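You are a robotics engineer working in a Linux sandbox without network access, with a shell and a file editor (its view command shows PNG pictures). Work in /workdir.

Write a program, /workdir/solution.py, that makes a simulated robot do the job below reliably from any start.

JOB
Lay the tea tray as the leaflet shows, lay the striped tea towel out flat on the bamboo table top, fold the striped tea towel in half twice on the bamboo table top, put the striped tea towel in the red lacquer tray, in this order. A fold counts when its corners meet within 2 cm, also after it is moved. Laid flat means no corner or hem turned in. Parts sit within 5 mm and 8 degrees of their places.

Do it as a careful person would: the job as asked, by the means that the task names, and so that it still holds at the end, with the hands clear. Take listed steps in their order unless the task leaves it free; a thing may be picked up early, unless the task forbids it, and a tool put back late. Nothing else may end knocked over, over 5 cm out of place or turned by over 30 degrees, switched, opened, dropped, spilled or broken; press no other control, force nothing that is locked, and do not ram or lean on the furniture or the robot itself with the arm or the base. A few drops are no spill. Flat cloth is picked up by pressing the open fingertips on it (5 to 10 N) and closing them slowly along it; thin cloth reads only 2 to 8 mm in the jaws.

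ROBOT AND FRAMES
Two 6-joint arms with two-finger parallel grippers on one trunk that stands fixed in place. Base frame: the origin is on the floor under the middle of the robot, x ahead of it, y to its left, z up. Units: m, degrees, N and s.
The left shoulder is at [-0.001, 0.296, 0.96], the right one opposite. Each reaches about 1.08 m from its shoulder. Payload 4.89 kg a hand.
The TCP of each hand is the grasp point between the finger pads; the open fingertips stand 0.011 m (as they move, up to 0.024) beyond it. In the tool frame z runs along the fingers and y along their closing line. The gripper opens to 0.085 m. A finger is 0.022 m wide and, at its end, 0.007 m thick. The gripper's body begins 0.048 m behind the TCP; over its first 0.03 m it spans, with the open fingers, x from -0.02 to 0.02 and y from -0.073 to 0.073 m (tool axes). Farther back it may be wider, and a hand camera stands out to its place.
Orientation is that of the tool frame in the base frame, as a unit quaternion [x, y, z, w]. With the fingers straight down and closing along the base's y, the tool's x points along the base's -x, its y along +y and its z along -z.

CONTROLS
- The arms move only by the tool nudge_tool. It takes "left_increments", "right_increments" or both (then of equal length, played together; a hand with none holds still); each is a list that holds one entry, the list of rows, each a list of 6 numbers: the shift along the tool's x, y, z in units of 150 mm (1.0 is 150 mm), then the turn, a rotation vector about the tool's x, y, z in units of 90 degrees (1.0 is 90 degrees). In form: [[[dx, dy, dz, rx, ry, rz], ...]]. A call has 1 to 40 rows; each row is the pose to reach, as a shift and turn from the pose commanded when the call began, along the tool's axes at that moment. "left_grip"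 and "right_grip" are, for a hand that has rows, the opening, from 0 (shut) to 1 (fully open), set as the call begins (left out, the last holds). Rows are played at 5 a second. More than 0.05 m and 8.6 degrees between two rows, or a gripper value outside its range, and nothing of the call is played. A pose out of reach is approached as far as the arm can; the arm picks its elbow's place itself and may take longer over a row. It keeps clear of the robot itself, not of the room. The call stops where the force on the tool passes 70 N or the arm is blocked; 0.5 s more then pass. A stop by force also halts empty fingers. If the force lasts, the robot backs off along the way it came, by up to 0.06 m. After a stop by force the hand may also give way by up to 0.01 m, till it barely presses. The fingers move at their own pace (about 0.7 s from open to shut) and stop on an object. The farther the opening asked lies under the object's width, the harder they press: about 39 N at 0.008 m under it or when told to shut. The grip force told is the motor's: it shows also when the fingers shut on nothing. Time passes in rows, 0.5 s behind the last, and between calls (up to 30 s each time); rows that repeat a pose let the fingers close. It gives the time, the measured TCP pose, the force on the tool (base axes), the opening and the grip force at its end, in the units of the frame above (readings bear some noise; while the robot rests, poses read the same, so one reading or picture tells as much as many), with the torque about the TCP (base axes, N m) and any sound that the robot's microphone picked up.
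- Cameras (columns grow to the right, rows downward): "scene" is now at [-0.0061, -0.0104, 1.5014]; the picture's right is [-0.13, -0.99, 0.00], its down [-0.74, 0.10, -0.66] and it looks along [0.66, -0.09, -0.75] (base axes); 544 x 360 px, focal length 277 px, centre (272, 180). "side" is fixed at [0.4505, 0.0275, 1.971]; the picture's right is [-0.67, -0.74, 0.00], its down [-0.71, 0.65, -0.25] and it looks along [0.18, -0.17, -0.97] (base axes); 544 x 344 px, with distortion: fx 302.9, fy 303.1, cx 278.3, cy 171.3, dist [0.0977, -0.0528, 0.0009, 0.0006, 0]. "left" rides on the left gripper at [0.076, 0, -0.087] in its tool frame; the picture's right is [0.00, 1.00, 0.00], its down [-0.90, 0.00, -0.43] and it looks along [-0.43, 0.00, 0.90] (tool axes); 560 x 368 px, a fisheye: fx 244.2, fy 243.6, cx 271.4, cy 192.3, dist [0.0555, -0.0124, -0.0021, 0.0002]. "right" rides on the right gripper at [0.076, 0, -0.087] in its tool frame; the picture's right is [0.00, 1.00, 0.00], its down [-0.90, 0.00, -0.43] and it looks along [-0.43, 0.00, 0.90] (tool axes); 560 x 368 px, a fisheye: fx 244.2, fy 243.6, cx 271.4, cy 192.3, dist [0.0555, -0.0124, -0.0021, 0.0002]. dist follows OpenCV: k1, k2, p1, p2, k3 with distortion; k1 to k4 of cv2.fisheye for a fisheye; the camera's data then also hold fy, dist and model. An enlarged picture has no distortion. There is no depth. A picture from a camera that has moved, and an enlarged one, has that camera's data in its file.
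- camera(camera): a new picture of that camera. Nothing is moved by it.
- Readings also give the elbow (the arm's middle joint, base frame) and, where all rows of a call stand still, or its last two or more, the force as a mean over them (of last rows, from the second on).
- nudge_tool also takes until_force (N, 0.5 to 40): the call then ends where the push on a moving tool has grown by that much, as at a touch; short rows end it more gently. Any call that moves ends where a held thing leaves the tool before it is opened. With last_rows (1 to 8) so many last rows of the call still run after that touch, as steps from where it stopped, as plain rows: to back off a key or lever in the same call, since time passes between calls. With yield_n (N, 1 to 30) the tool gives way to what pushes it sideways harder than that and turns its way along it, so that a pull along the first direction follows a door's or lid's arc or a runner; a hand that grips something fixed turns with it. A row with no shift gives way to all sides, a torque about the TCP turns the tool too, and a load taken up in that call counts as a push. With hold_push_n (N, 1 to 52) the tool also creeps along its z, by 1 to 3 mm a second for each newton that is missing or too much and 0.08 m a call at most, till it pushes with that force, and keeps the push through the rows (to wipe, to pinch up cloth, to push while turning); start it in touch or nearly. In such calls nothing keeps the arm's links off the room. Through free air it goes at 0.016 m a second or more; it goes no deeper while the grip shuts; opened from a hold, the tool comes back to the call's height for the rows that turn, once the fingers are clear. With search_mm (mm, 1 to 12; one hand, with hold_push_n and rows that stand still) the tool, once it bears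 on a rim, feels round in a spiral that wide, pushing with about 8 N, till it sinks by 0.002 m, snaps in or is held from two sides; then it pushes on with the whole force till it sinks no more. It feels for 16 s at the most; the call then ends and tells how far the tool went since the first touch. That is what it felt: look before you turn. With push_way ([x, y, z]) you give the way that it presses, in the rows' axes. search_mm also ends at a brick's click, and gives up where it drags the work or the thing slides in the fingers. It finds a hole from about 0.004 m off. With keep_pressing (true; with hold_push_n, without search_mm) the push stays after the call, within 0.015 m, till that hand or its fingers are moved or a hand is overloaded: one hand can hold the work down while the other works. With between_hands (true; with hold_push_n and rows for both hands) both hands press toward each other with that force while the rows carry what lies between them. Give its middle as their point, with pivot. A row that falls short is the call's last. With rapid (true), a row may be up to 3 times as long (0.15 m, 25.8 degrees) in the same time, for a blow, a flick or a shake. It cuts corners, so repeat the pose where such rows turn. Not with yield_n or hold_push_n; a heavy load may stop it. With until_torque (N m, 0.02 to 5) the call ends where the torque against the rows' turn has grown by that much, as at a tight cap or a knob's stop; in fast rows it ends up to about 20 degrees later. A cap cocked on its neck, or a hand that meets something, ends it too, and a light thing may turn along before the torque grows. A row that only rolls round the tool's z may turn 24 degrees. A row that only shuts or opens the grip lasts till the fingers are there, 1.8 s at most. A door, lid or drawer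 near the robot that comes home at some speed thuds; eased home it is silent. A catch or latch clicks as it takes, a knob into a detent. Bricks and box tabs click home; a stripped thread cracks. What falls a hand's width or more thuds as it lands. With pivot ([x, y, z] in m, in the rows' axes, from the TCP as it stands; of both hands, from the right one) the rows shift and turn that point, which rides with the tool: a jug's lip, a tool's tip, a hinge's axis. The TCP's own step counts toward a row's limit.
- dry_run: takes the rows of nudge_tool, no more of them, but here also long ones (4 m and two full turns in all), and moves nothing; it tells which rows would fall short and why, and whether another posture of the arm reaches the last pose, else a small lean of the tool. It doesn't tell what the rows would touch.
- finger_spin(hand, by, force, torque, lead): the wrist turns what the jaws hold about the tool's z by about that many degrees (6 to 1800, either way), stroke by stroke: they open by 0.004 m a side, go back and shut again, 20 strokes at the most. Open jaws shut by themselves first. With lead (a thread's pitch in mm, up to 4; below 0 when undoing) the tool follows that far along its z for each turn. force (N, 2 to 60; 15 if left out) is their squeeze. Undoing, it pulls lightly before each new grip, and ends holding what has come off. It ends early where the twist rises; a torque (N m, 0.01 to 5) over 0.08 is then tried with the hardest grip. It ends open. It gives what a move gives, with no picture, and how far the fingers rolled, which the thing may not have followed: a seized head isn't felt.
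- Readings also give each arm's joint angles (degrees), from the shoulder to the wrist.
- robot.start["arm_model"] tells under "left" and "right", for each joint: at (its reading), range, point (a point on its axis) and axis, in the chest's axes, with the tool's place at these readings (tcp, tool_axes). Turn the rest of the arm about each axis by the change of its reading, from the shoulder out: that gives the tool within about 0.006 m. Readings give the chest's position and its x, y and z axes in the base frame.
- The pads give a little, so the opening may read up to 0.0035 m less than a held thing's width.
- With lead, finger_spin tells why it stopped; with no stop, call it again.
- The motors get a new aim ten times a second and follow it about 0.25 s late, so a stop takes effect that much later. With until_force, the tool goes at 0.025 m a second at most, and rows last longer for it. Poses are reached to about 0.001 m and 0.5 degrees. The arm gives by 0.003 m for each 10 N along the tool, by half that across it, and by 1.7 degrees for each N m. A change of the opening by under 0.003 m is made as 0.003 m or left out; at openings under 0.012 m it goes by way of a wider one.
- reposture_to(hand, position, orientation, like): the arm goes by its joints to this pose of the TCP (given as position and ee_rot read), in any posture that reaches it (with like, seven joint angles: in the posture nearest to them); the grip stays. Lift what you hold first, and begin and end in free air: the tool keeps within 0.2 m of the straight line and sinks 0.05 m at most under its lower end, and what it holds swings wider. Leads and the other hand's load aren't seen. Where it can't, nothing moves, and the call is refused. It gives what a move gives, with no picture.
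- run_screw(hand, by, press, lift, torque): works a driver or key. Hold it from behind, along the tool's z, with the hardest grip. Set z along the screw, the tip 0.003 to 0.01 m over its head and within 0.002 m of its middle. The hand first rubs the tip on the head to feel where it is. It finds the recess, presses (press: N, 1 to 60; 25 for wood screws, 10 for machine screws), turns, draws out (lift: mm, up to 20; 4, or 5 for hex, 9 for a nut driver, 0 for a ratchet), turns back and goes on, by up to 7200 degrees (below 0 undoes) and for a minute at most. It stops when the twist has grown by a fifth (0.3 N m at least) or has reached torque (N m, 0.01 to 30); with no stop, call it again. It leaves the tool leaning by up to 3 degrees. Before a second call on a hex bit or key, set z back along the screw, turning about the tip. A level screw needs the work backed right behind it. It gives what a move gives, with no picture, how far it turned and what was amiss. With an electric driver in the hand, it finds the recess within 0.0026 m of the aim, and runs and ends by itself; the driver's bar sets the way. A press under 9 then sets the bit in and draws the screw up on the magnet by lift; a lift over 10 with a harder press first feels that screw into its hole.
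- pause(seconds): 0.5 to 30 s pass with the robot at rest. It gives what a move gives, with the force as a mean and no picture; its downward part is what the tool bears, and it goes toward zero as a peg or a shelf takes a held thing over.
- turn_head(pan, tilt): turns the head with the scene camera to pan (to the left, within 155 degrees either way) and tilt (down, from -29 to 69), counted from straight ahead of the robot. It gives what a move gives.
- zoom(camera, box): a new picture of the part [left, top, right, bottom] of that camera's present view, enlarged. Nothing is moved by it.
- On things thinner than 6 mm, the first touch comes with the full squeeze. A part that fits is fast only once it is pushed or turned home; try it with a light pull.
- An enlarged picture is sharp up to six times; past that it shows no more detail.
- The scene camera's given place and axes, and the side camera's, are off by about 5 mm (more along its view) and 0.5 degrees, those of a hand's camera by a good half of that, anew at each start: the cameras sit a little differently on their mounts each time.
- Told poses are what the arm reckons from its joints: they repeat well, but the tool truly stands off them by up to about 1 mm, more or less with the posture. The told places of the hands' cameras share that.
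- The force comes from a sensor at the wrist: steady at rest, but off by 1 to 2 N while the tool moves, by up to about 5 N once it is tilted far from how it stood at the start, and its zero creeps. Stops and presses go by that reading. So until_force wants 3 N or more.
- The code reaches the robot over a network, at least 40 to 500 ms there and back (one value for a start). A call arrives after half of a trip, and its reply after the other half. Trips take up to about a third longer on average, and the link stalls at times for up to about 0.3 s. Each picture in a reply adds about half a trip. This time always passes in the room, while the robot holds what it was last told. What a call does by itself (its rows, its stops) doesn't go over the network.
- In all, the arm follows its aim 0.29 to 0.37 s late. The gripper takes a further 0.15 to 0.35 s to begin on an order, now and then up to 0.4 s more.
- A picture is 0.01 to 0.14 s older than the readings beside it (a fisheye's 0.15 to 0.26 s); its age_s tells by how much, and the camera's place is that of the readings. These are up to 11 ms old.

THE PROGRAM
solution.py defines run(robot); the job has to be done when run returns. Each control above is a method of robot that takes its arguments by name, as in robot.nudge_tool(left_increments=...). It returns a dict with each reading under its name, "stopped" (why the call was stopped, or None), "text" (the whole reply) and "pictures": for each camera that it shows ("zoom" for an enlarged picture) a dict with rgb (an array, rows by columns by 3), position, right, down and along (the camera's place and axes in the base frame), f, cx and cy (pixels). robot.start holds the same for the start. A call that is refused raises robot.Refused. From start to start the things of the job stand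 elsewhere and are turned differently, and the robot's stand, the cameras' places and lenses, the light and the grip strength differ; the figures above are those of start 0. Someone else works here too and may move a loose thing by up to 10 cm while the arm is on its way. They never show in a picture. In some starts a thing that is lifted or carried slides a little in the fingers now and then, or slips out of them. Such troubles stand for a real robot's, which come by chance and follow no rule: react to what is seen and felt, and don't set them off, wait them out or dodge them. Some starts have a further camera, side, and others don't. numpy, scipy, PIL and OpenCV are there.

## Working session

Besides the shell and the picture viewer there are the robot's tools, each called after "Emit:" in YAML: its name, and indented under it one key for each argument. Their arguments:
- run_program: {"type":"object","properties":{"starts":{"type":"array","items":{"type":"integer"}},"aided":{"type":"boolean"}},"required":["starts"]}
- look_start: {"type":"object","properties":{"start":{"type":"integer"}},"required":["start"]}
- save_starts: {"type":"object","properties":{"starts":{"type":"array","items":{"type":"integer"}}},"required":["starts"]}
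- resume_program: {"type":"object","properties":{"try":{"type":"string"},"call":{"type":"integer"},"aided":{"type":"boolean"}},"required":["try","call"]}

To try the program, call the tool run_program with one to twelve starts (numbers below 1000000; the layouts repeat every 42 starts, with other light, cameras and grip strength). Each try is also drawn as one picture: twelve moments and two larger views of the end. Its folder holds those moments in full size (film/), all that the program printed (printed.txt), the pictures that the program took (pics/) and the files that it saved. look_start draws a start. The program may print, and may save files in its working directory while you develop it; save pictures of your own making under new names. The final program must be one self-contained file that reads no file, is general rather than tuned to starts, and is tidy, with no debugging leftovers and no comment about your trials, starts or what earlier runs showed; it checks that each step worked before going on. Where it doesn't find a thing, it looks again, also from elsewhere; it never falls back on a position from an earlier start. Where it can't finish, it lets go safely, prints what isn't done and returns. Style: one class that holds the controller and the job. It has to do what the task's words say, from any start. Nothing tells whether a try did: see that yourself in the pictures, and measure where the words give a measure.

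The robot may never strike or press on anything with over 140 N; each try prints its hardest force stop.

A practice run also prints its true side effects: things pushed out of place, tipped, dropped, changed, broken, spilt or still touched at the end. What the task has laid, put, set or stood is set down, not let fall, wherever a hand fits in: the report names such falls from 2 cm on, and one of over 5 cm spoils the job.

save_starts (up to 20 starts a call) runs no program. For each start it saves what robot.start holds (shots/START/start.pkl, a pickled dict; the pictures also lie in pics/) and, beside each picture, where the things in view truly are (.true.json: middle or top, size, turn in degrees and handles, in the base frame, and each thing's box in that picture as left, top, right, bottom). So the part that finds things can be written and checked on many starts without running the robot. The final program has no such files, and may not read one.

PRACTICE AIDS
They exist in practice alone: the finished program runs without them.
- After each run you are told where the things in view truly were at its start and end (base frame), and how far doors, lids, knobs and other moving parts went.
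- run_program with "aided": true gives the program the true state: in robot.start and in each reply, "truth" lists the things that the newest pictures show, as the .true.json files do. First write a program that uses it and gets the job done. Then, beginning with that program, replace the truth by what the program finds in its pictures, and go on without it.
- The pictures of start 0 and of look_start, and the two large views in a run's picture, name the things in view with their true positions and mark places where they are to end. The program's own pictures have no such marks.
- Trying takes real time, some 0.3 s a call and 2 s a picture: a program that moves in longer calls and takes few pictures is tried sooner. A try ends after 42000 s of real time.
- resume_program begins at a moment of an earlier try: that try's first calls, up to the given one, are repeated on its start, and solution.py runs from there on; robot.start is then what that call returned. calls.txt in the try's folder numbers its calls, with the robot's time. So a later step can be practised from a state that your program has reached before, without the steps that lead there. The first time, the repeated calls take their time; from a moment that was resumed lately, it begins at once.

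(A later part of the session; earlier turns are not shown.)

```bash
cd /workdir && cat src/40_ctrl.py src/50_tea.py
```

```text
class TeaJob:
    """The controller and the job. A step that can't be done raises RuntimeError."""

    def __init__(self, robot):
        self.robot = robot
        self.first = self.now = robot.start
        chest = np.array(robot.start["chest position"])
        self.arm = {h: arm_chain(robot.start["arm_model"][h], chest) for h in HANDS}
        self.mount = {h: np.zeros(6) for h in HANDS}
        self.wall = None
        self.front = None
        self.back = None
        self.tray = None
        self.seated = {}
        self.red_tray = None
        self.lane = None

    # ---------------------------------------------------------------- moving

    def call(self, name, **arguments):
        reply = getattr(self.robot, name)(**arguments)
        if "left_position" in reply:
            self.now = reply
        return reply

    def frame(self, hand):
        return np.array(self.now[hand + "_position"]), Rotation.from_quat(self.now[hand + "_ee_rot"]).as_matrix()

    def at(self, hand):
        return pose_of(*self.frame(hand))

    def tip(self, hand):
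        tcp, R = self.frame(hand)
        return tcp + fingertip(self.opening(hand)) * R[:, 2]

    def opening(self, hand):
        return self.now[hand + "_gripper_width"]

    def joints(self, hand):
        return np.array(self.now[hand + "_joint angles"])[self.arm[hand]["keep"]]

    def posture(self, hand, p):
        """The joint angles at a pose; None if it is out of reach."""
        arm = self.arm[hand]
        seed = arm["at"].copy()
        seed[-1] += np.sign(arm["axis"][-1][2]) * (p[3] - pose_of(arm["tcp"], arm["axes"])[3])
        return inverse(arm, p, seed)

    def gap_between(self, poses):
        """How far the two arms stay from each other at their poses."""
        a, b = (np.vstack([arm_balls(self.arm[h], self.posture(h, p)),
                           np.pad(p[:3] + hand_hull(PINCH) @ axes(p).T, ((0, 0), (0, 1)))]) for h, p in poses.items())
        return (norm(a[:, None, :3] - b[:, :3]) - a[:, 3:] - b[:, 3]).min()

    def wall_room(self, hand, p, opening=OPEN):
        """How far arm and hand stay from the wall at a pose; None if it is out of reach."""
        arm, joints = self.arm[hand], self.posture(hand, p)
        if joints is None:
            return None
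        if self.wall is None:
            return np.inf
        links = forward(arm, joints)[2][2:, 1] - LINK_RADII
        return min(links.min(), (p[:3] + hand_hull(opening) @ axes(p).T)[:, 1].min()) - self.wall

    def possible(self, hand, p, opening=OPEN, margin=WALL_MARGIN):
        room = self.wall_room(hand, p, opening)
        return room is not None and room >= margin

    def leaned(self, hand, spot, yaw=0.0, lean=(0.0, 0.0), opening=OPEN):
        """A pose with the fingertips at a spot, leaning as little more as reach and wall require."""
        outward = unit(spot[:2] - self.arm[hand]["point"][0][:2])
        more = [d * way for d in range(5, 61, 5) for way in (outward, -Y[:2], unit(outward - Y[:2]), -outward)]
        for extra in [np.zeros(2)] + more:
            p = tip_pose(spot, yaw, lean + extra, opening)
            if self.possible(hand, p, opening):
                return p
        raise RuntimeError(f"the {hand} hand can't reach {np.round(spot, 2)}")

    def move(self, paths, speed=0.22, turn=38.0, grip=None, hold=0, **options):
        """Leads one or both hands through lists of poses; tells why they were stopped, or None."""
        knots = {h: np.vstack([self.at(h), path]) for h, path in paths.items()}
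        seconds = 1e-3
        for k in knots.values():
            d = np.diff(k, axis=0)
            swing = np.hypot(d[:, 3], norm(d[:, 4:])) + 0.3 * np.minimum(np.abs(d[:, 3]), norm(d[:, 4:]))
            seconds = np.maximum(seconds, np.maximum(norm(d[:, :3]) / speed, swing / turn))
        times = vec(0, np.cumsum(seconds))
        count = int(np.ceil(times[-1] * 5))
        steps = np.ones(1) if times[-1] < 0.1 else vec(0.5, np.ones(count - 1), 0.5)
        moments = np.cumsum(vec(steps, np.zeros(hold))) / steps.sum() * times[-1]
        rows = {h: np.stack([np.interp(moments, times, c) for c in k.T], 1) for h, k in knots.items()}
        return self.play(rows, grip, **options)

    def play(self, rows, grip=None, **options):
        for hand, poses in rows.items():
            limit = min(0.002, (self.wall_room(hand, self.at(hand), self.opening(hand)) or 0) - 0.002)
            rooms = [self.wall_room(hand, p, self.opening(hand)) for p in poses[::-3]]
            if any(room is not None and room < limit for room in rooms):
                raise RuntimeError(f"the {hand} arm's way leads into the wall")
        count = len(next(iter(rows.values())))
        for part in np.array_split(np.arange(count), int(np.ceil(count / 40))):
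            arguments = dict(options)
            for hand, poses in rows.items():
                tcp, R = self.frame(hand)
                arguments[hand + "_increments"] = [[
                    vec((p[:3] - tcp) @ R / 0.15, rotvec(R.T @ axes(p)) / (np.pi / 2)).tolist() for p in poses[part]]]
                if grip is not None:
                    arguments[hand + "_grip"] = float(np.clip(grip / OPEN, 0, 1))
            stopped = self.call("nudge_tool", **arguments)["stopped"]
            if stopped:
                return stopped
        return None

    def go(self, hand, *path, **how):
        return self.move({hand: path}, **how)

    def shifted(self, hand, by):
        return self.at(hand) + vec(by, 0, 0, 0)

    def set_grip(self, hands, opening, **how):
        return self.move({h: [self.at(h)] for h in hands}, grip=opening, **how)

    # ---------------------------------------------------------------- looking

    def look(self, hand, at=None, radius=None):
        """A picture from a hand's camera; with a point and a radius, an enlarged one of that spot."""
        tcp, R = self.frame(hand)
        if at is None:
            pic = self.call("camera", camera=hand)["pictures"][hand]
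        else:
            pic = self.call("zoom", camera=hand, box=self.zoom_box(hand, at, radius))["pictures"]["zoom"]
        pic = remounted(pic, self.mount[hand])
        ahead = [b for b in self.arm_blocks(OTHER[hand]) if ((b - pic["position"]) @ pic["along"]).min() > 0.02]
        pic["mask"] = unhidden(pic, [*(tcp + finger_blocks(self.opening(hand)) @ R.T), *ahead])
        pic["tone"] = (pic["rgb"].astype(np.float32) + 1) / wood_colour(pic["rgb"], pic["mask"])
        return pic

    def look_ahead(self, at, radius):
        """An enlarged picture of a spot from the head's camera."""
        wide = self.first["pictures"]["scene"]
        size = np.array(wide["rgb"].shape[1::-1])
        half = wide["f"] * radius / norm(at - wide["position"])
        middle = np.clip(project(wide, at), half, size - half)
        pic = self.call("zoom", camera="scene", box=[int(v) for v in vec(middle - half, middle + half)])["pictures"]["zoom"]
        ahead = [b for h in HANDS for b in self.arm_blocks(h) if ((b - pic["position"]) @ pic["along"]).min() > 0.02]
        pic["mask"] = unhidden(pic, ahead)
        pic["tone"] = (pic["rgb"].astype(np.float32) + 1) / wood_colour(pic["rgb"], pic["mask"])
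        return pic

    def arm_blocks(self, hand):
        tcp, R = self.frame(hand)
        hull = hand_hull(self.opening(hand))
        ball = [vec(np.cos(up) * towards(a), np.sin(up)) for a in range(0, 360, 45) for up in (-1, 0, 1)]
        return [*(tcp + finger_blocks(self.opening(hand)) @ R.T), tcp + hull[hull[:, 2] < -0.069] @ R.T,
                *(b[:3] + 1.1 * b[3] * np.array(ball) for b in arm_balls(self.arm[hand], self.joints(hand)))]

    def zoom_box(self, hand, at, radius):
        first, (tcp, R) = self.first, self.frame(hand)
        wide = first["pictures"][hand]
        spot = first[hand + "_position"] + Rotation.from_quat(first[hand + "_ee_rot"]).apply((at - tcp) @ R)
        size = np.array(wide["rgb"].shape[1::-1])
        half = np.clip(wide["f"] * np.arctan(radius / norm(spot - wide["position"])), 35, size[1] / 2)
        middle = np.clip(project(wide, spot), half, size - half)
        return [int(v) for v in vec(middle - half, middle + half)]

    # ---------------------------------------------------------------- the workplace

    def off_wall(self, hand, p, opening=OPEN):
        """The pose, moved away from the wall if it lies too near it."""
        for _ in range(3):
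            room = self.wall_room(hand, p, opening)
            if room is None or room > WALL_MARGIN / 2:
                break
            p = p + vec(0, WALL_MARGIN - room, 0, 0, 0, 0)
        return p

    def route(self, hand, target, height=TRAVEL):
        """A way for an empty hand: up to a safe height, across, and down."""
        ends = [vec(p[:2], max(p[2], height), p[3:]) for p in (self.at(hand), target)]
        across = [self.off_wall(hand, p, self.opening(hand)) for p in np.linspace(*ends, 7)[1:-1]]
        return [ends[0], *across, ends[1], target]

    def travel(self, targets, height=TRAVEL, **how):
        stopped = self.move({h: self.route(h, p, height) for h, p in targets.items()}, hold=1, **how)
        if stopped:
            raise RuntimeError(f"a hand was stopped on its way ({stopped})")

    def find_workplace(self):
        """Finds the table's edges, the leaflet and the tea tray, and how the right camera sits."""
        self.travel({"left": LEFT_REST, "right": pose((0.6, -0.3, 1.1))})
        for x, y in ((0.6, -0.3), (0.5, -0.3), (0.7, -0.3), (0.55, -0.2)):
            self.travel({"right": self.leaned("right", vec(x, y, 1.1))})
            self.front, self.wall = find_table(self.look("right"))
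            if self.front is not None and self.wall is not None:
                break
        else:
            raise RuntimeError("the table's edges were not found")
        for attempt in range(4):
            pic = self.overview(attempt)
            tray = find_tea_tray(pic)
            views = [] if tray is None else [self.view_tray(tray, yaw) for yaw in (-75, 0, 75)]
            fitted = views and fit_mount(views, tray)
            if fitted:
                self.mount["right"], self.tray = fitted
                pic = remounted(pic, self.mount["right"])
                self.front, self.wall = (old if new is None else new
                                         for old, new in zip((self.front, self.wall), find_table(pic)))
                self.back = find_leaflet(pic, self.tray[0] + TRAY_HALF[1])
                return
        raise RuntimeError("the tea tray was not found")

    def view_tray(self, tray, yaw):
        spot = on_tray(tray, (0.015, 0), TRAY_TOP)[0]
        self.travel({"right": self.leaned("right", spot + vec(0.03 * towards(yaw), 0.15), yaw)}, grip=OPEN)
        return self.look("right", spot, 0.12)

    def overview(self, attempt=0):
        """A picture of the table's right half, each further attempt from another place."""
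        offset = ((0, 0), (-0.04, 0.12), (0.04, -0.05), (0, 0.25))[attempt % 4]
        self.travel({"right": self.leaned("right", vec(vec(self.front + 0.2, self.wall + 0.26) + offset, 1.07))},
                    grip=OPEN)
        return self.look("right")

    def sightings(self, pic):
        return find_parts(pic, vec(self.front, self.back - 0.02, self.wall, self.wall + 0.9))

    def loose_parts(self, pic):
        """The parts that aren't seated, each with its foot on the table, on the tray or in a recess."""
        parts = []
        for kind, foot in self.sightings(pic):
            sunk = raised(pic, foot, RECESS_FLOOR)
            if norm(on_tray(self.tray, RECESSES, RECESS_FLOOR) - sunk).min() < 0.006:
                foot = sunk
            elif self.over_tea_tray(sunk):
                foot = raised(pic, foot, TRAY_TOP)
            if all(norm((foot - seat)[:2]) > 0.02 for seat in self.seated.values()):
                parts.append((kind, foot))
        return parts

    def over_tea_tray(self, points):
        return (np.abs((points[..., :2] - self.tray[:2]) @ rot(Z, self.tray[2])[:2, :2]) < TRAY_HALF).all(-1)

    def fixtures(self, loose=()):
        """How high the tea tray, the leaflet, the seated parts and some loose ones stand."""
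        points = map_points()
        layers = [TRAY_TOP * self.over_tea_tray(points), np.clip(3 * (points[..., 0] - self.back), 0, 0.3)]
        for kind, foot in [*loose, *((PLACES[slot][0], foot) for slot, foot in self.seated.items())]:
            top = foot[2] - TABLE + PARTS[kind]["height"]
            layers.append(top * (norm(points[..., :2] - foot[:2]) < PARTS[kind]["radius"]))
        for middle, radius in teapot_limbs(self.seated[0], self.tray[2]) if 0 in self.seated else []:
            layers.append((middle[2] + radius - TABLE) * (norm(points[..., :2] - middle[:2]) < radius))
        return TABLE + np.max(layers, axis=0)

    def height_map(self, pic, without):
        """How high things stand on the table, leaving out the part whose foot is given."""
        points = map_points()
        tone, seen = sample(pic, points)
        made = materials(tone)
        teal = grown(made["teal"] & seen & (points[..., 0] > self.front), -1)
        cloth = grown(teal, 6) & ~made["wood"]
        heap = cloth * np.minimum(0.015 + MAP_STEP * ndimage.distance_transform_edt(cloth), 0.08)
        lacquer = 0.02 * grown(grown(made["red"] & seen, -16), 18)
        loose = [part for part in self.loose_parts(pic) if norm(part[1][:2] - without[:2]) > 0.02]
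        return np.maximum(self.fixtures(loose), TABLE + np.maximum(heap, lacquer))

    # ---------------------------------------------------------------- the tea tray

    def lay_tea_tray(self):
        """Brings each part to its place, again and again till it is seen to sit there."""
        misses = 0
        for _ in range(30):
            wide = self.overview(misses // 2)
            rough = find_tea_tray(wide, self.sightings(wide), self.tray)
            if misses or rough is None or tray_shift(rough, self.tray) > 0.009:
                self.inspect_tray(self.tray if rough is None else rough)
            slot = min(set(range(len(PLACES))) - set(self.seated), default=None)
            if slot is None:
                return
            found = self.locate(slot, wide, misses)
            misses = 0 if found and self.transfer(slot, *found) and self.sits(slot) else misses + 1
            if misses > 8:
                break
        raise RuntimeError(f"the {PLACES[slot][0]} could not be set in its place")

    def inspect_tray(self, rough):
        """Measures anew where the tea tray stands, and which parts sit in their places on it."""
        pics = [self.view_tray(rough, yaw) for yaw in (-20, 60)]
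        marks, recesses = {}, {}
        for pic in pics:
            recesses.update(find_recesses(pic, rough))
            for slot, (kind, recess, _) in enumerate(PLACES):
                foot = measure_part(pic, kind, place_of(rough, slot), 0.008)
                if foot is not None:
                    marks[recess] = foot
        marks = recesses if len(recesses) > 1 else {**marks, **recesses}
        if len(marks) > 1 and tray_shift(fit_tray(rough, marks), self.tray) > (0.001 if marks is recesses else 0.004):
            self.tray = fit_tray(rough, marks)
        self.seated = {}
        for slot in range(len(PLACES)):
            any(self.sits(slot, pic) for pic in pics)

    def place(self, slot):
        return self.seated[0] + LID_SEAT * Z if slot == 1 and 0 in self.seated else place_of(self.tray, slot)

    def locate(self, slot, wide, attempt):
        """A loose part for a place: its foot, its spout's heading if it has one, and the things round it."""
        kind = PLACES[slot][0]
        wanted = sum(k == kind and s not in self.seated for s, (k, _, _) in enumerate(PLACES))
        loose = [foot for k, foot in self.loose_parts(wide) if k == kind][:wanted + attempt]
        for rough in sorted(loose, key=lambda foot: norm(foot[:2] - self.tray[:2])) + [self.place(slot)]:
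            above = vec(rough[0] + 0.02, max(rough[1], self.wall + 0.12), TRAVEL)
            self.travel({"right": self.leaned("right", above)}, grip=OPEN)
            near = self.look("right", rough + 0.02 * Z, 0.1)
            foot = measure_part(near, kind, rough, 0.02)
            if foot is not None:
                heights = self.height_map(wide, foot)
                return foot, self.spout_heading(near, foot) if kind == "teapot" else None, heights
        return None

    def spout_heading(self, pic, foot):
        """Where spout and handle look too much alike, a view from their side tells them apart."""
        spout, lead = find_spout([pic], foot)
        if lead < 40:
            yaw = wrap(spout + 90, 180)
            above = vec(foot[:2] - 0.04 * towards(yaw), TRAVEL)
            self.travel({"right": self.leaned("right", np.maximum(above, (0, self.wall + 0.13, 0)), yaw)})
            spout, _ = find_spout([pic, self.look("right", foot + 0.03 * Z, 0.1)], foot)
        return spout

    def sits(self, slot, pic=None):
        """Tells whether a part is seen in its place, and notes it."""
        kind, place = PLACES[slot][0], self.place(slot)
        pic = pic or self.look("right", place + 0.02 * Z, 0.08)
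        foot = measure_part(pic, kind, place, 0.008)
        if foot is None and kind == "teapot":
            lid = find_knob(pic, place + LID_SEAT * Z, 0.008)
            foot = None if lid is None else lid - LID_SEAT * Z
        if foot is None or norm(foot - place) > (0.0042 if kind == "teapot" else 0.0036):
            return False
        if kind == "teapot" and abs(wrap(find_spout([pic], foot)[0] - self.tray[2], 180)) > 5.5:
            return False
        self.seated[slot] = foot
        return True

    def plan_transfer(self, kind, foot, spout, heights, place, turn):
        """The poses in which to take and to set down a part; turn None leaves its heading free."""
        opening = PARTS[kind]["grip"][0] + GRIP_PLAY
        yaws = range(-165, 166, 15) if spout is None else [
            wrap(spout + side + off) for side in (0, 180) for off in range(-40, 41, 10)]
        for margin, higher in ((0.010, 0), (0.005, 0), (0.005, 0.012 * (kind != "lid")), (0.0025, 0)):
            ground, plans = widened(heights, margin), []

            def fits(p):
                hull = p[:3] + hand_hull(opening) @ axes(p).T
                return ((hull[:, 2] > map_height(ground, hull) + 0.001).all()
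                        and self.possible("right", p, opening, min(WALL_MARGIN, 2 * margin)))

            for tilt in range(-55, 31, 5):
                takes = [p for p in (hold_pose(kind, foot, yaw, tilt, higher) for yaw in yaws) if fits(p)]
                if turn is None:
                    sets = [p for p in (hold_pose(kind, place, yaw, tilt, higher) for yaw in yaws) if takes and fits(p)]
                    pairs = [(a, b) for a in takes for b in sets]
                else:
                    pairs = [(a, hold_pose(kind, place, wrap(a[3] + turn), tilt, higher)) for a in takes]
                    pairs = [(a, b) for a, b in pairs if fits(b)]
                for a, b in pairs:
                    askew = 0 if spout is None else abs(wrap(a[3] - spout, 180))
                    cost = abs(tilt + 5) + max(tilt, 0) + abs(a[3] - b[3]) / 8 + abs(a[3] - 30) / 15 + askew / 3
                    plans.append((cost, a, b))
            if plans:
                return min(plans, key=lambda plan: plan[0])[1:]
        return None

    def plan_stopover(self, kind, foot, spout, heights, turn):
        """A free spot away from the wall where a part can be set down and taken anew, with the poses for it."""
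        spots = grid((self.front + 0.17, self.wall + 0.35), (0.12, 0.24), 0.015, TABLE).reshape(-1, 3)
        for room in (0.085, 0.07):
            free = spots[map_height(widened(heights, room), spots) < TABLE + 0.002]
            cost = norm(free - foot) + 3 * np.maximum(self.wall + 0.22 - free[:, 1], 0)
            for spot in free[np.argsort(cost)[:6:2]]:
                for share in (1, 0.7, 0.4) if turn else (1,):
                    plan = self.plan_transfer(kind, foot, spout, heights, spot, turn and turn * share)
                    if plan:
                        return spot, plan
        raise RuntimeError(f"the {kind} stands where the hand can't take it")

    def transfer(self, slot, foot, spout, heights):
        """Moves a part toward its place; tells whether it was set down there."""
        kind, place = PLACES[slot][0], self.place(slot)
        width = PARTS[kind]["grip"][0]
        turn = None if spout is None else wrap(self.tray[2] - spout)
        goal, plan = place, self.plan_transfer(kind, foot, spout, heights, place, turn)
        if plan is None:
            goal, plan = self.plan_stopover(kind, foot, spout, heights, turn)
        take, put = plan
        done = (self.take_part(kind, foot, take)
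                and self.carry_part(kind, take[:3] - foot, put, goal, heights)
                and self.set_part_down(kind, put[:3] - goal, goal))
        self.set_grip(["right"], width + GRIP_PLAY)
        self.go("right", self.shifted("right", 0.03 * Z), self.shifted("right", (0, 0.003, 0.08)), speed=0.1, hold=1)
        return done and goal is place

    def take_part(self, kind, foot, take):
        width = PARTS[kind]["grip"][0]
        self.travel({"right": take + vec(0.055 * Z, 0, 0, 0)}, grip=width + GRIP_PLAY)
        exact = measure_part(self.look("right", foot + PARTS[kind]["ring"][1] * Z, 0.05), kind, foot, 0.008)
        if exact is None:
            return False
        take = take + vec(exact - foot, 0, 0, 0)
        self.go("right", take + vec((PARTS[kind]["height"] - PARTS[kind]["low"] + 0.005) * Z, 0, 0, 0), speed=0.1)
        if self.go("right", take, speed=0.025, until_force=5):
            return False
        self.set_grip(["right"], width - 0.011, hold=4)
        return self.holds(kind)

    def holds(self, kind):
        return abs(self.opening("right") + 0.0015 - PARTS[kind]["grip"][0]) < 0.006

    def carry_part(self, kind, reach, put, goal, heights):
        """Carries the held part upright to just above its goal, low and round what is in the way."""
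        start, width = self.at("right"), PARTS[kind]["grip"][0]
        origin = start[:3] - reach
        under_part, under_hand = widened(heights, PARTS[kind]["radius"] + 0.012), widened(heights, 0.012)
        under_limbs = widened(heights, 0.07) - 0.012 if kind == "teapot" else under_part
        turns = np.linspace(0, put[3] - start[3], 31)
        bends = grid((origin + goal) / 2, 0.12, 0.03, TABLE).reshape(-1, 3)
        bends = np.maximum(bends, (self.front + 0.04, min(origin[1], goal[1]), 0))
        tracks = [np.vstack([np.linspace(origin, b, 16), np.linspace(b, goal, 16)[1:]]) for b in bends]
        track = min(tracks, key=lambda t: norm(np.diff(t[:, :2], axis=0)) @ (1 + 100 * (map_height(under_part, t[1:]) - TABLE)))
        path = []
        for spot, turn in zip(track, turns):
            R = rot(Z, turn)
            p = self.off_wall("right", pose(vec(spot[:2], 0) + R @ reach, start[3] + turn, R[:2, :2] @ start[4:]), width)
            hull, spot = p[:3] + hand_hull(width) @ axes(p).T, p[:3] - R @ reach
            p[2] += 0.012 + max(map_height(under_part, spot), map_height(under_limbs, spot),
                                (map_height(under_hand, hull) - hull[:, 2]).max())
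            path.append(p)
        path = np.array(path)
        along = vec(0, np.cumsum(norm(np.diff(path[:, :2], axis=0))))
        path[:, 2] = (path[:, 2] - np.abs(along - along[:, None])).max(1)
        hover = put + vec(HOVER * Z, 0, 0, 0)
        stopped = self.go("right", vec(start[:2], path[0, 2], start[3:]), *path, hover, speed=0.055, hold=1)
        return not stopped and self.holds(kind)

    def set_part_down(self, kind, reach, goal):
        """Sees whether the part has slid in the fingers, and lowers it till it is felt to sink into its seat."""
        foot = self.at("right")[:3] - reach
        if kind != "lid":
            seen = measure_part(self.look("right", foot + PARTS[kind]["ring"][1] * Z, 0.06), kind, foot, held=True)
            if seen is not None and norm(seen - foot) > 0.005:
                foot = seen
        seated = self.shifted("right", goal - foot)
        for side in (0, 1, -1, 0) if goal[2] > TABLE else (0,):
            aim = seated + vec(side * PARTS[kind]["play"] * towards(seated[3]), 0, 0, 0, 0)
            over = max(self.at("right")[2], aim[2] + 0.012)
            self.go("right", *(vec(p[:2], over, p[3:]) for p in (self.at("right"), aim)), speed=0.03, hold=1)
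            self.go("right", aim - vec(0.03 * Z, 0, 0, 0), speed=0.007, until_force=3.5)
            if not self.holds(kind) or self.at("right")[2] < aim[2] + 0.002:
                break
        return self.holds(kind)
```

```bash
cd /workdir && cat src/60_cloth.py; cat dev/debug.py dev/hooks.py dev/e9.py dev/e10.py dev/mk.sh dev/blob.py dev/last.sh dev/ed.py
```

```text
    # ---------------------------------------------------------------- handling cloth

    def look_down(self, hand, centre, height, radius, yaw=0.0):
        """An enlarged picture of a spot on the table, from a camera that stands that high over it."""
        spot = vec(centre + (0.076 - 0.1 * height) * towards(yaw), TABLE + height - 0.1)
        spot[1] = max(spot[1], self.wall + 0.15)
        self.travel({hand: self.leaned(hand, spot, yaw)}, TABLE + 0.11, grip=OPEN)
        return self.look(hand, vec(centre, TABLE), radius)

    def see_towel(self, hand, centre, height, radius, yaw=0.0):
        return towel_view(self.look_down(hand, centre, height, radius, yaw), centre, radius, self.front)

    def rest(self, hand):
        self.travel({hand: self.leaned(hand, vec(self.front + 0.05, self.wall + 0.52 + 0.33 * SIDE[hand], 1.0))})

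    def survey(self):
        self.rest("left")
        return self.see_towel("right", vec(self.front + 0.2, self.lane), 0.47, 0.31)

    def find_red_tray(self):
        for x, y in ((0.22, 0.77), (0.15, 0.72), (0.32, 0.8), (0.22, 0.65)):
            centre = vec(self.front + x, self.wall + y)
            self.red_tray = find_red_tray(self.look_down("left", centre, 0.45, 0.33), centre)
            if self.red_tray:
                return self.red_tray
        raise RuntimeError("the red tray was not found")

    def find_lane(self):
        """Finds the middle of the free strip between the two trays."""
        middle, turn = self.find_red_tray()
        self.lane = (self.tray[1] + TRAY_HALF[0] + middle[1] - np.abs(towards(90 - turn)) @ RED_TRAY / 2) / 2

    def obstacles(self):
        points, (middle, turn) = map_points(), self.red_tray
        inside = (RED_TRAY / 2 - np.abs((points[..., :2] - middle) @ rot(Z, turn)[:2, :2])).min(-1)
        return widened(np.maximum(self.fixtures(), TABLE + RED_RIM * (np.abs(inside - 0.003) < 0.003)), 0.007)

    def pinch_pose(self, hand, spot, ridge, yaw=0.0, tilt=0.0, opening=PINCH, askew=0):
        """The pose that pinches up a ridge with that heading, as near to a yaw and a tilt as can be, or None."""
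        ground, yaw = self.obstacles(), yaw + wrap(ridge - yaw, 180)
        changes = [(turn, more) for turn in range(-askew, askew + 1, 15) for more in range(-40, 41, 10)
                   if abs(tilt + more) < 46]
        for turn, more in sorted(changes, key=lambda change: np.hypot(1.5 * change[0], change[1])):
            lean = towards(yaw + turn) * (tilt + more)
            place = spot + towards(ridge) * 0.012 * abs(turn) / 45 + 0.008 * unit(lean)
            p = tip_pose(vec(place, TABLE + 0.002), yaw + turn, lean, opening)
            hull = p[:3] + hand_hull(opening) @ axes(p).T
            if (hull[:, 2] > map_height(ground, hull)).all() and self.possible(hand, p + vec(0.03 * Z, 0, 0, 0), opening):
                return p
        return None

    def pinch(self, poses, opening=PINCH):
        """Presses the open fingertips on the cloth and shuts them along it; a hand that gets none tries again."""
        if any(p is None for p in poses.values()):
            raise RuntimeError("the towel lies where it can't be pinched")
        self.travel({h: p + vec(0.03 * Z, 0, 0, 0) for h, p in poses.items()}, TABLE + 0.1, grip=opening)
        for force in (7, 10):
            self.move({h: [p + vec(0.003 * Z, 0, 0, 0)] for h, p in poses.items()}, speed=0.05)
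            self.set_grip(poses, None, hold=3, hold_push_n=force)
            self.set_grip(poses, 0, hold=5, hold_push_n=force)
            poses = {h: p for h, p in poses.items() if h not in self.holding()}
            if not poses:
                return
            self.move({h: [p + vec(0.02 * Z, 0, 0, 0)] for h, p in poses.items()}, speed=0.1)
            self.set_grip(poses, opening + 0.012)
        raise RuntimeError("the fingers got no hold of the towel")

    def holding(self):
        return [h for h in HANDS if 0.0008 < self.opening(h) < 0.025]

    def check_hold(self, hands):
        if set(hands) - set(self.holding()):
            raise RuntimeError("the towel is not in the fingers")

    def carry(self, paths, speed=0.2, **how):
        stopped = self.move(paths, speed, **how)
        self.check_hold(paths)
        if stopped and "until_force" not in how:
            raise RuntimeError(f"the towel was held up ({stopped})")

    def let_go(self, hands):
        self.set_grip(hands, PINCH, hold=3)
        self.move({h: [self.shifted(h, 0.06 * Z)] for h in hands}, speed=0.1)

    def smooth_out(self, shifts, opening=PINCH):
        """Undoes a pinch: the fingertips press lightly, open, and stroke the gathered cloth outward."""
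        self.set_grip(shifts, None, hold=3, hold_push_n=3)
        self.set_grip(shifts, opening + 0.004, hold=2, hold_push_n=3)
        self.move({h: [self.shifted(h, by)] for h, by in shifts.items()}, speed=0.05, hold_push_n=3)
        self.move({h: [self.shifted(h, 0.06 * Z)] for h in shifts}, speed=0.1)

    def side_by_side(self, track, span, yaws, lean=(0.0, 0.0)):
        return {h: [self.leaned(h, spot + SIDE[h] * span / 2 * Y, yaws[h], lean, 0) for spot in track] for h in HANDS}

    def hang_taut(self, spot, longest, yaws):
        """Lifts the towel between both hands and draws it taut; tells how far apart they then are."""
        span = min(norm(self.tip("left") - self.tip("right")), longest) - 0.015
        self.carry({h: [self.shifted(h, 0.05 * Z), *path] for h, path in self.side_by_side([spot], span, yaws).items()}, hold=2)
        self.carry(self.side_by_side([spot], longest, yaws), speed=0.008 + (longest - span) / 25, until_force=3.5)
        return self.tip("left")[1] - self.tip("right")[1] - 0.005

    def put_towel_down(self):
        """Lays whatever hangs in the fingers on the free strip, and lets go."""
        hands = self.holding()
        if any(self.tip(h)[2] > TABLE + 0.04 for h in hands):
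            for hand in set(HANDS) - set(hands):
                self.let_go([hand])
                self.rest(hand)
            middle = np.mean([self.tip(h) for h in hands], axis=0)
            track = [vec(middle[:2], TABLE + 0.46), vec(self.front + 0.27, self.lane + 0.03, TABLE + 0.46),
                     vec(self.front + 0.06, self.lane + 0.03, TABLE + 0.03)]
            self.move({h: [self.leaned(h, spot + (self.tip(h) - middle) * (1, 1, 0), self.at(h)[3], opening=0)
                           for spot in track] for h in hands})
        if hands:
            self.let_go(hands)

    # ---------------------------------------------------------------- spreading the towel

    def take_ends(self, view, attempt):
        """Pinches two ends of the towel that lie far apart, whatever its shape."""
        line, own = outline(view)
        ways = towards(np.arange(30, 166, 15))
        ways = ways[np.argsort(-np.ptp(line @ ways.T, axis=0))]
        for way in np.roll(ways, -2 * (attempt // 2), axis=0):
            poses = {}
            for hand in HANDS:
                tip, inward = end_of(view, line[own], SIDE[hand] * way)
                poses[hand] = self.pinch_pose(hand, tip + INSET * inward, heading(inward), -75 * SIDE[hand], 10, askew=45)
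            if all(p is not None for p in poses.values()) and self.gap_between(poses) > 0.015:
                return self.pinch(poses)
        raise RuntimeError("the towel lies where two hands can't pinch it")

    def lay_doubled(self):
        """Lays the towel down doubled along the line between the hands, so that a corner trails."""
        yaws, depth = {"left": -90, "right": 90}, TOWEL.prod() / norm(TOWEL)
        track = laying_track(vec(self.front + 0.015, self.lane + 0.06, TABLE + 0.025), -X, depth, 0.05)
        span = self.hang_taut(track[0] + (-0.05, 0, 0.04), norm(TOWEL) - 0.03, yaws)
        self.carry(self.side_by_side(track, span, yaws), speed=0.15)

    def corner_pose(self, hand, tip, along, inward, yaw):
        """The pose that pinches a corner, from which the hem runs along one way and the cloth lies inward."""
        opening = V["corner"]
        deep = opening / 2 + 0.009
        for ridge, across in ((along, inward), (inward, along)):
            p = self.pinch_pose(hand, tip + 0.018 * ridge + deep * across, heading(ridge), yaw, opening=opening)
            if p is not None:
                return p
        return self.pinch_pose(hand, tip + 0.022 * (along + inward), heading(along + inward), opening=opening, askew=45)

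    def take_short_edge(self):
        """One hand changes over to the corner that trails, so that a short edge runs between the two."""
        middle = vec(self.front + 0.17, self.lane + 0.06)
        view = towel_view(self.look_ahead(vec(middle, TABLE), 0.27), middle, (0.2, 0.26), self.front)
        tips = [t for t in find_tips(view) if t[0][0] > self.front + 0.1 and t[1][0] < -0.5]
        if not tips:
            raise RuntimeError("the towel shows no corner")
        tip, inward, _ = min(tips, key=lambda t: t[2] - 15 * t[0][0])
        stripes, _ = stripe_heading(view, tip + 0.04 * inward, 0.04)
        hand = "left" if wrap(stripes - heading(inward), 180) > 0 else "right"
        self.let_go([hand])
        tips = [t for t in find_tips(self.see_towel(hand, tip, 0.23, 0.11, -30 * SIDE[hand])) if norm(t[0] - tip) < 0.035]
        if not tips:
            raise RuntimeError("the towel's corner is no longer there")
        tip, inward, _ = min(tips, key=lambda t: t[2] + 30 * norm(t[0] - tip))
        along, inward = towards(heading(inward) + 45 * SIDE[hand] * np.array([1, -1]))
        self.pinch({hand: self.corner_pose(hand, tip, along, inward, 0)}, V["corner"])
        yaws = {h: -130 * SIDE[h] for h in HANDS}
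        yaws[hand] = self.at(hand)[3] + wrap(-90 * SIDE[hand] - heading(along))
        return yaws

    def draw_over_edge(self, yaws, height):
        """Lets the towel hang in front of the table and draws it in over the edge, which smooths it."""
        edge = vec(self.front, self.lane, TABLE)
        span = self.hang_taut(edge + (0.1, 0, 0.37), TOWEL[1] - 0.03, yaws)
        track = edge + [(-0.05, 0, 0.36), (-0.05, 0, 0.15), (0.06, 0, 0.04), (0.2, 0, 0.025), (TOWEL[0] - 0.02, 0, height)]
        self.carry(self.side_by_side(track, span, yaws), speed=0.15)

    def take_edge(self, ends, way):
        """Pinches both corners of the edge that faces that way; tells the hands' yaws that square it up."""
        poses = {h: self.corner_pose(h, *end[:3], -89 * SIDE[h] if way[0] < 0 else -50 * SIDE[h]) for h, end in ends.items()}
        self.pinch(poses, V["corner"])
        return {h: poses[h][3] + wrap(-90 * SIDE[h] - heading(end[1])) for h, end in ends.items()}

    def release_edge(self, way):
        """Lets go of two corners so that they lie flat."""
        strokes = {h: towards(self.at(h)[3] + 90) for h in HANDS}
        self.smooth_out({h: vec(s * np.sign(s @ (way + SIDE[h] * Y)[:2]) * (V["corner"] / 2 + 0.004), 0) + 0.003 * SIDE[h] * Y
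                         for h, s in strokes.items()}, V["corner"])

    def lay_by_far_edge(self, ends):
        self.draw_over_edge(self.take_edge(ends, X), 0.005)
        self.release_edge(X)

    def lay_by_near_edge(self, ends):
        yaws, gathered = self.take_edge(ends, -X), V["corner"] + 0.009
        track = laying_track(vec(self.front + 0.018 + gathered, self.lane, TABLE + 0.005), -X, TOWEL[0] - gathered, 0.04)
        span = self.hang_taut(vec(self.front + 0.25, self.lane, TABLE + 0.36), TOWEL[1] - 0.03, yaws)
        self.carry(self.side_by_side([track[0] + 0.03 * Z], span, yaws), speed=0.12, hold=3)
        self.carry(self.side_by_side(track, span, yaws), speed=0.15)
        self.release_edge(-X)

    def spread_towel(self):
        """Works on the towel till it lies flat; gives its corners."""
        lays = []
        for attempt in range(V["attempts"]):
            view = self.survey()
            corners = lies_as(view, TOWEL, 0.012)
            if corners is not None:
                return corners
            if attempt == V["attempts"] - 1: return fit_sheet(view)[0] if lies_open(view) else 1 / 0
            try:
                if lies_open(view) and len(lays) < 4:
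                    edges = {"near": edge_ends(view, -X), "far": edge_ends(view, X)}
                    side = min(edges, key=lambda e: edge_flaw(edges[e]) + 1.0 * (lays[-1:] == [e]) + 0.7 * (e == "far"))
                    lays.append(side)
                    (self.lay_by_near_edge if side == "near" else self.lay_by_far_edge)(edges[side])
                else:
                    lays = ["far"]
                    self.take_ends(view, attempt)
                    self.lay_doubled()
                    self.draw_over_edge(self.take_short_edge(), 0.015)
                    self.let_go(HANDS)
            except RuntimeError as trouble:
                print(f"Spreading the towel anew: {trouble}.")
                self.put_towel_down()
        raise RuntimeError("the towel would not lie flat")

    # ---------------------------------------------------------------- folding the towel

    def lay_down(self, hands, end, way, length, drag):
        """Lifts the pinched towel till it hangs, and lays it out behind the fingertips, which stop at end."""
        middle = np.mean([self.tip(h) for h in hands], axis=0)
        turn = wrap(heading(way) + 90 - self.at("left")[3], 180)
        track = laying_track(end, way, length, drag)
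        track = [vec(middle[:2], track[0, 2]), (vec(middle[:2], track[0, 2]) + track[0]) / 2 + 0.03 * Z, track[0] + 0.02 * Z, *track]
        R, paths = rot(Z, turn), {}
        for hand in hands:
            held, offset = self.at(hand), (self.tip(hand) - middle) * (1, 1, 0)
            offset = R @ (offset - 0.0005 * unit(offset))
            paths[hand] = [self.leaned(hand, spot + offset, held[3] + turn, R[:2, :2] @ held[4:], 0) for spot in track]
        self.carry({h: path[:3] for h, path in paths.items()}, speed=0.12, hold=4)
        self.carry({h: path[3:] for h, path in paths.items()}, speed=0.12)

    def fold(self, ends, grips, way, length, spine):
        """Pinches the towel at both ends of its middle line, lets the halves hang together and lays them down."""
        ridge, opening = unit(ends["left"] - ends["right"]), V["fold"]
        self.pinch({h: self.pinch_pose(h, ends[h] - 0.02 * SIDE[h] * ridge, heading(ridge), *grips[h], opening)
                    for h in HANDS}, opening)
        self.lay_down(HANDS, vec(spine, TABLE + 0.008) - opening / 2 * way, way, length - opening / 2, 0.04)
        self.let_go(HANDS)

    def folded(self, size):
        corners = lies_as(self.survey(), size, 0.012)
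        if corners is None:
            raise RuntimeError("the fold came out uneven")
        return corners

    def fold_lengthwise(self, corners):
        ends = {"left": corners[[0, 3]].mean(0), "right": corners[[1, 2]].mean(0)}
        self.fold(ends, {"left": (0, 20), "right": (0, 0)}, -Y, TOWEL[1] / 2, vec(self.front + 0.195, self.lane - 0.03))
        return self.folded(TOWEL / (1, 2))

    def fold_across(self, corners):
        ends = {"left": corners[[2, 3]].mean(0), "right": corners[[0, 1]].mean(0)}
        self.fold(ends, ABREAST, -X, TOWEL[0] / 2, vec(self.front + 0.04, self.lane + 0.04))
        return self.folded(TOWEL / 2)

    def put_in_tray(self, corners):
        hands, opening = V["hands"], V["carry"]
        middle, turn = self.find_red_tray()
        ridge, way, inset = unit(corners[3] - corners[0]), -vec(towards(turn), 0), opening / 2 + 0.014
        spot = corners[[0, 3]].mean(0) + inset * towards(heading(ridge) - 90)
        if len(hands) == 1:
            self.rest("right")
            self.pinch({"left": self.pinch_pose("left", spot, heading(ridge), -90, 0, opening)}, opening)
        else:
            self.pinch({h: self.pinch_pose(h, spot + SIDE[h] * (TOWEL[1] / 4 - 0.02) * ridge, heading(ridge),
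                                           *ABREAST[h], opening) for h in HANDS}, opening)
        length = TOWEL[0] / 2 - inset - opening / 2
        self.lay_down(hands, vec(middle, TABLE + RED_FLOOR + 0.008) + (length - TOWEL[0] / 4) * way, way, length + 0.01, 0.03)
        self.smooth_out({h: way * (opening / 2 + 0.003) for h in hands}, opening)
        self.rest("right")
        if lies_as(self.see_towel("left", middle, 0.35, 0.17), TOWEL / 2, 0.012) is None:
            raise RuntimeError("the towel came to lie untidily in the tray")


import time, pickle, traceback
np.set_printoptions(precision=4, suppress=True, linewidth=200)
class Dev(TeaJob):
    def __init__(s, robot):
        s.t0 = time.time(); s.n = 0; s.truth = {}; s.tag = ''
        s.note(robot.start)
        super().__init__(robot)
    def note(s, r):
        names = {t['name'] for t in r.get('truth', [])}
        for n in names: s.truth[n] = [t for t in r['truth'] if t['name'] == n]
    def call(s, name, **kw):
        r = super().call(name, **kw); s.n += 1; s.note(r)
        if r.get('stopped') and 'as much as was asked' not in r['stopped']: s.log('STOP', r['stopped'])
        for k in r:
            if 'sound' in k or 'heard' in k or 'short' in k: s.log(k, r[k])
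        return r
    def log(s, *a): print(f"[{s.n}|{s.now['time_s']:.0f}s|{time.time()-s.t0:.0f}]", *a)
    def look(s, hand, *a, **k): return s.keep(super().look(hand, *a, **k), hand)
    def look_ahead(s, *a): return s.keep(super().look_ahead(*a), 'scene')
    def gap(s):
        B=[np.vstack([arm_balls(s.arm[h],s.joints(h)),np.c_[s.frame(h)[0]+hand_hull(s.opening(h))@s.frame(h)[1].T,np.zeros(len(hand_hull(0)))]]) for h in HANDS]
        return (norm(B[0][:,None,:3]-B[1][None,:,:3])-B[0][:,3:]-B[1][:,3]).min()
    def play(s, rows, grip=None, **o):
        r=super().play(rows,grip,**o)
        for h,p in rows.items():
            e=norm(s.at(h)[:3]-p[-1][:3])
            if e>.004 and not o: s.log('SHORT',h,brief(p[-1]),brief(s.at(h)),s.now['text'][:200].replace('\n',' | '))
        if s.gap()<.015: s.log('GAP',s.gap())
        return r
    def cloth(s,tag):
        t=s.truth.get('striped tea towel')
        if t: s.log('TOWEL',tag,np.round((np.array(t[0]['own_corners'])-(s.front,s.wall,TABLE))*1000).astype(int).tolist(),t[0]['lies_open'],t[0]['top_z'],[s.opening(h) for h in HANDS])
    def snap(s,tag,z=.82):
        old,s.tag=s.tag,'snap'; s.look_ahead(vec(s.front+.17,s.wall+.5,z),.36); s.tag=old; s.cloth(tag)
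    def keep(s, pic, hand):
        d = {k: v for k, v in pic.items() if k not in ('tone','rgb','mask')}
        d.update(png=cv2.imencode('.png',np.dstack([pic['rgb'],pic['mask']]))[1], truth=dict(s.truth), hand=hand, tag=s.tag, now={k:v for k,v in s.now.items() if k not in('pictures','truth')})
        pickle.dump(d, open(f'look{s.n:03d}.pkl', 'wb'))
        return pic

def brief(v):
    if isinstance(v, dict): return 'pic' if 'rgb' in v else {k: brief(x) for k, x in v.items()}
    if isinstance(v, np.ndarray): return v.round(4).tolist() if v.size <= 12 else f'arr{v.shape}'
    if isinstance(v, (list, tuple)): return [brief(x) for x in v[:8]]
    if isinstance(v, (float, np.floating)): return round(float(v), 4)
    if isinstance(v, np.bool_): return bool(v)
    return v
def trace(*names):
    for name in names:
        def wrapit(name=name):
            f = getattr(TeaJob, name)
            def g(s, *a, **k):
                old, s.tag = s.tag, name
                r = f(s, *a, **k); s.tag = old
                s.log(name, brief(a), '->', brief(r)); return r
            setattr(Dev, name, g)
        wrapit()
def tracef(*names):
    for name in names:
        def wrapit(name=name):
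            f = globals()[name]
            def g(*a, **k):
                r = f(*a, **k); print('   ', name, brief(a), '->', brief(r)); return r
            globals()[name] = g
        wrapit()
_logfile = open('log.txt', 'w')
_print = print
def print(*a, **k): _print(*a, **k, file=_logfile, flush=True)

import base64, zlib, types
def checkpoint(s, name=''):
    d = {k: v for k, v in s.__dict__.items() if k not in ('robot', 'first', 'now', 't0')}
    pickle.dump(d, open(f'state{s.n:03d}.pkl', 'wb')); s.log('CHECKPOINT', s.n, name)
def resumed(robot):
    first, state = pickle.loads(zlib.decompress(base64.b64decode(BLOB)))
    s = Dev(types.SimpleNamespace(start=first)); s.robot = robot; s.__dict__.update(state)
    s.call('pause', seconds=0.5)
    return s
V={}
trace('take_part','set_part_down','sits','locate','inspect_tray','hang_taut','take_ends','lay_doubled','take_short_edge','draw_over_edge','lay_by_near_edge','lay_by_far_edge','put_towel_down','put_in_tray')
def carry(s,*a,**k):
    TeaJob.carry(s,*a,**k); s.log('F',[s.now[h+'_force'] for h in HANDS]); s.snap('carry')
def pinch(s,p,*a):
    n=s.n
    try: TeaJob.pinch(s,p,*a)
    finally: s.log('pinch',brief(p),'retry' if s.n-n>5 else '',[s.opening(h) for h in p])
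def survey(s,*a):
    old,s.tag=s.tag,'survey'; v=TeaJob.survey(s,*a); s.tag=old; return v
def go(s,h,*p,**k):
    r=TeaJob.go(s,h,*p,**k)
    if k.get('until_force')==3.5: s.log('FELT',round(1000*(s.at(h)[2]-p[-1][2]-.03),1),s.now['right_force'])
    return r
Dev.carry=carry; Dev.pinch=pinch; Dev.survey=survey; Dev.go=go; _lies=lies_as
def lies_as(view,size,tol):
    r=fit_sheet(view); ok=_lies(view,size,tol); S.cloth('check%d'%round(np.log2(TOWEL.prod()/size.prod())))
    S.log('SHEET',ok is not None,r and (np.round(1000*norm(r[0]-np.roll(r[0],-1,0))).tolist(),brief(r[1])),'area %.3f'%(view['towel'].sum()*VIEW_STEP**2/size.prod())); checkpoint(S); return ok
def peek(s,tag,hands=('right',),r=.07):
    old,s.tag=s.tag,tag
    for h in hands: s.look(h,s.tip(h),r)
    s.tag=old; s.cloth(tag); s.log('   tips',[np.round(1000*(s.tip(h)-(s.front,s.wall,TABLE))).tolist() for h in HANDS],[s.now[h+'_force'] for h in HANDS])
def stroke(s,by,n=3,speed=.04,hands=HANDS): s.move({h:[s.shifted(h,by)] for h in hands},speed=speed,hold=2,hold_push_n=n)
def folded(s,size):
    v=s.survey(); lies_as(v,size,.012); return fit_sheet(v)[0]
Dev.folded=folded
def run(robot):
    global S
    s=S=Dev(robot); g=np.random.default_rng(int(robot.start['pictures']['scene']['rgb'].sum()))
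    V.update(corner=float(g.choice([.042,.054])),fold=float(g.choice([.042,.06])),hands=[['left'],HANDS][g.integers(2)],carry=float(g.choice([.06,.08])),attempts=5); s.log('VARIANT',V)
    try:
        s.find_workplace(); s.lay_tea_tray(); checkpoint(s); s.find_lane()
        s.put_in_tray(s.fold_across(s.fold_lengthwise(s.spread_towel()))); s.log('DONE')
    except Exception: print(traceback.format_exc())
def run(robot):
    global S
    s=S=resumed(robot)
    try:
        yaws={'left':-90,'right':90}; span=s.tip('left')[1]-s.tip('right')[1]
        end=vec(s.front+.07,s.lane,TABLE+.02)
        track=laying_track(end,-X,.30,.04)
        s.move(s.side_by_side(track,span,yaws),speed=.15)
        P=lambda dx,z,o,hs=HANDS,l=0,dy=0:{h:[tip_pose(vec(end[0]+dx,end[1]+SIDE[h]*(span/2-dy),TABLE+z),yaws[h],(-l,0),o)] for h in hs}
        s.move(P(0,.018,0,l=20),hold=1)
        s.move(P(0,.012,.024,l=20),grip=.024,hold=4)
        s.move(P(0,.025,.024)); peek(s,'open',HANDS)
        R=['right'];L=['left']
        s.move(P(0,.003,.024,R),speed=.04); s.set_grip(R,None,hold=3,hold_push_n=4); peek(s,'press')
        s.set_grip(R,.046,hold=3,hold_push_n=4); peek(s,'spread')
        stroke(s,-.015*X,hands=R); peek(s,'out')
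        s.move(P(0,.03,0)); s.set_grip(HANDS,0); peek(s,'up',HANDS)
        s.move(P(-.003,.003,0,L),speed=.04); s.set_grip(L,None,hold=3,hold_push_n=4); peek(s,'iron',L)
        stroke(s,-.012*X,hands=L); s.move(P(0,.04,0)); peek(s,'up',HANDS)
        lies_as(s.survey(),TOWEL,.012)
    except Exception: print(traceback.format_exc())
cd /workdir; cat src/[0-8]*.py dev/debug.py dev/hooks.py $1 > solution.py; python3 -c "import ast;ast.parse(open('solution.py').read())"
# usage: blob.py start (statefile | python dict)
import sys,pickle,base64,zlib,numpy as np
st=pickle.load(open(f'/workdir/shots/{sys.argv[1]}/start.pkl','rb'))
for p in st['pictures'].values(): p['rgb']=p['rgb']*0
state=pickle.load(open(sys.argv[2],'rb')) if sys.argv[2].endswith('.pkl') else eval(sys.argv[2])
open('/workdir/solution.py','a').write('\nBLOB=%r\n'%base64.b64encode(zlib.compress(pickle.dumps((st,state)))).decode())
cd /workdir; d=$(ls -d runs/* | tail -1); grep -v -E "SHORT|CHECKPOINT| -> |\] F \[" $d/log.txt | cut -c1-170 | tail -${3:-60}; python3 dev/lk.py $(basename $d) ${1:-6} ${2:-250}
def sub(f,a,b,new):
    f='/workdir/src/'+f; s=open(f).read(); i=s.index(a); j=s.index(b,i) if b else len(s); open(f,'w').write(s[:i]+new+s[j:])
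def rep(f,a,b):
    f='/workdir/src/'+f; s=open(f).read(); assert s.count(a)==1,(a,s.count(a)); open(f,'w').write(s.replace(a,b))
```

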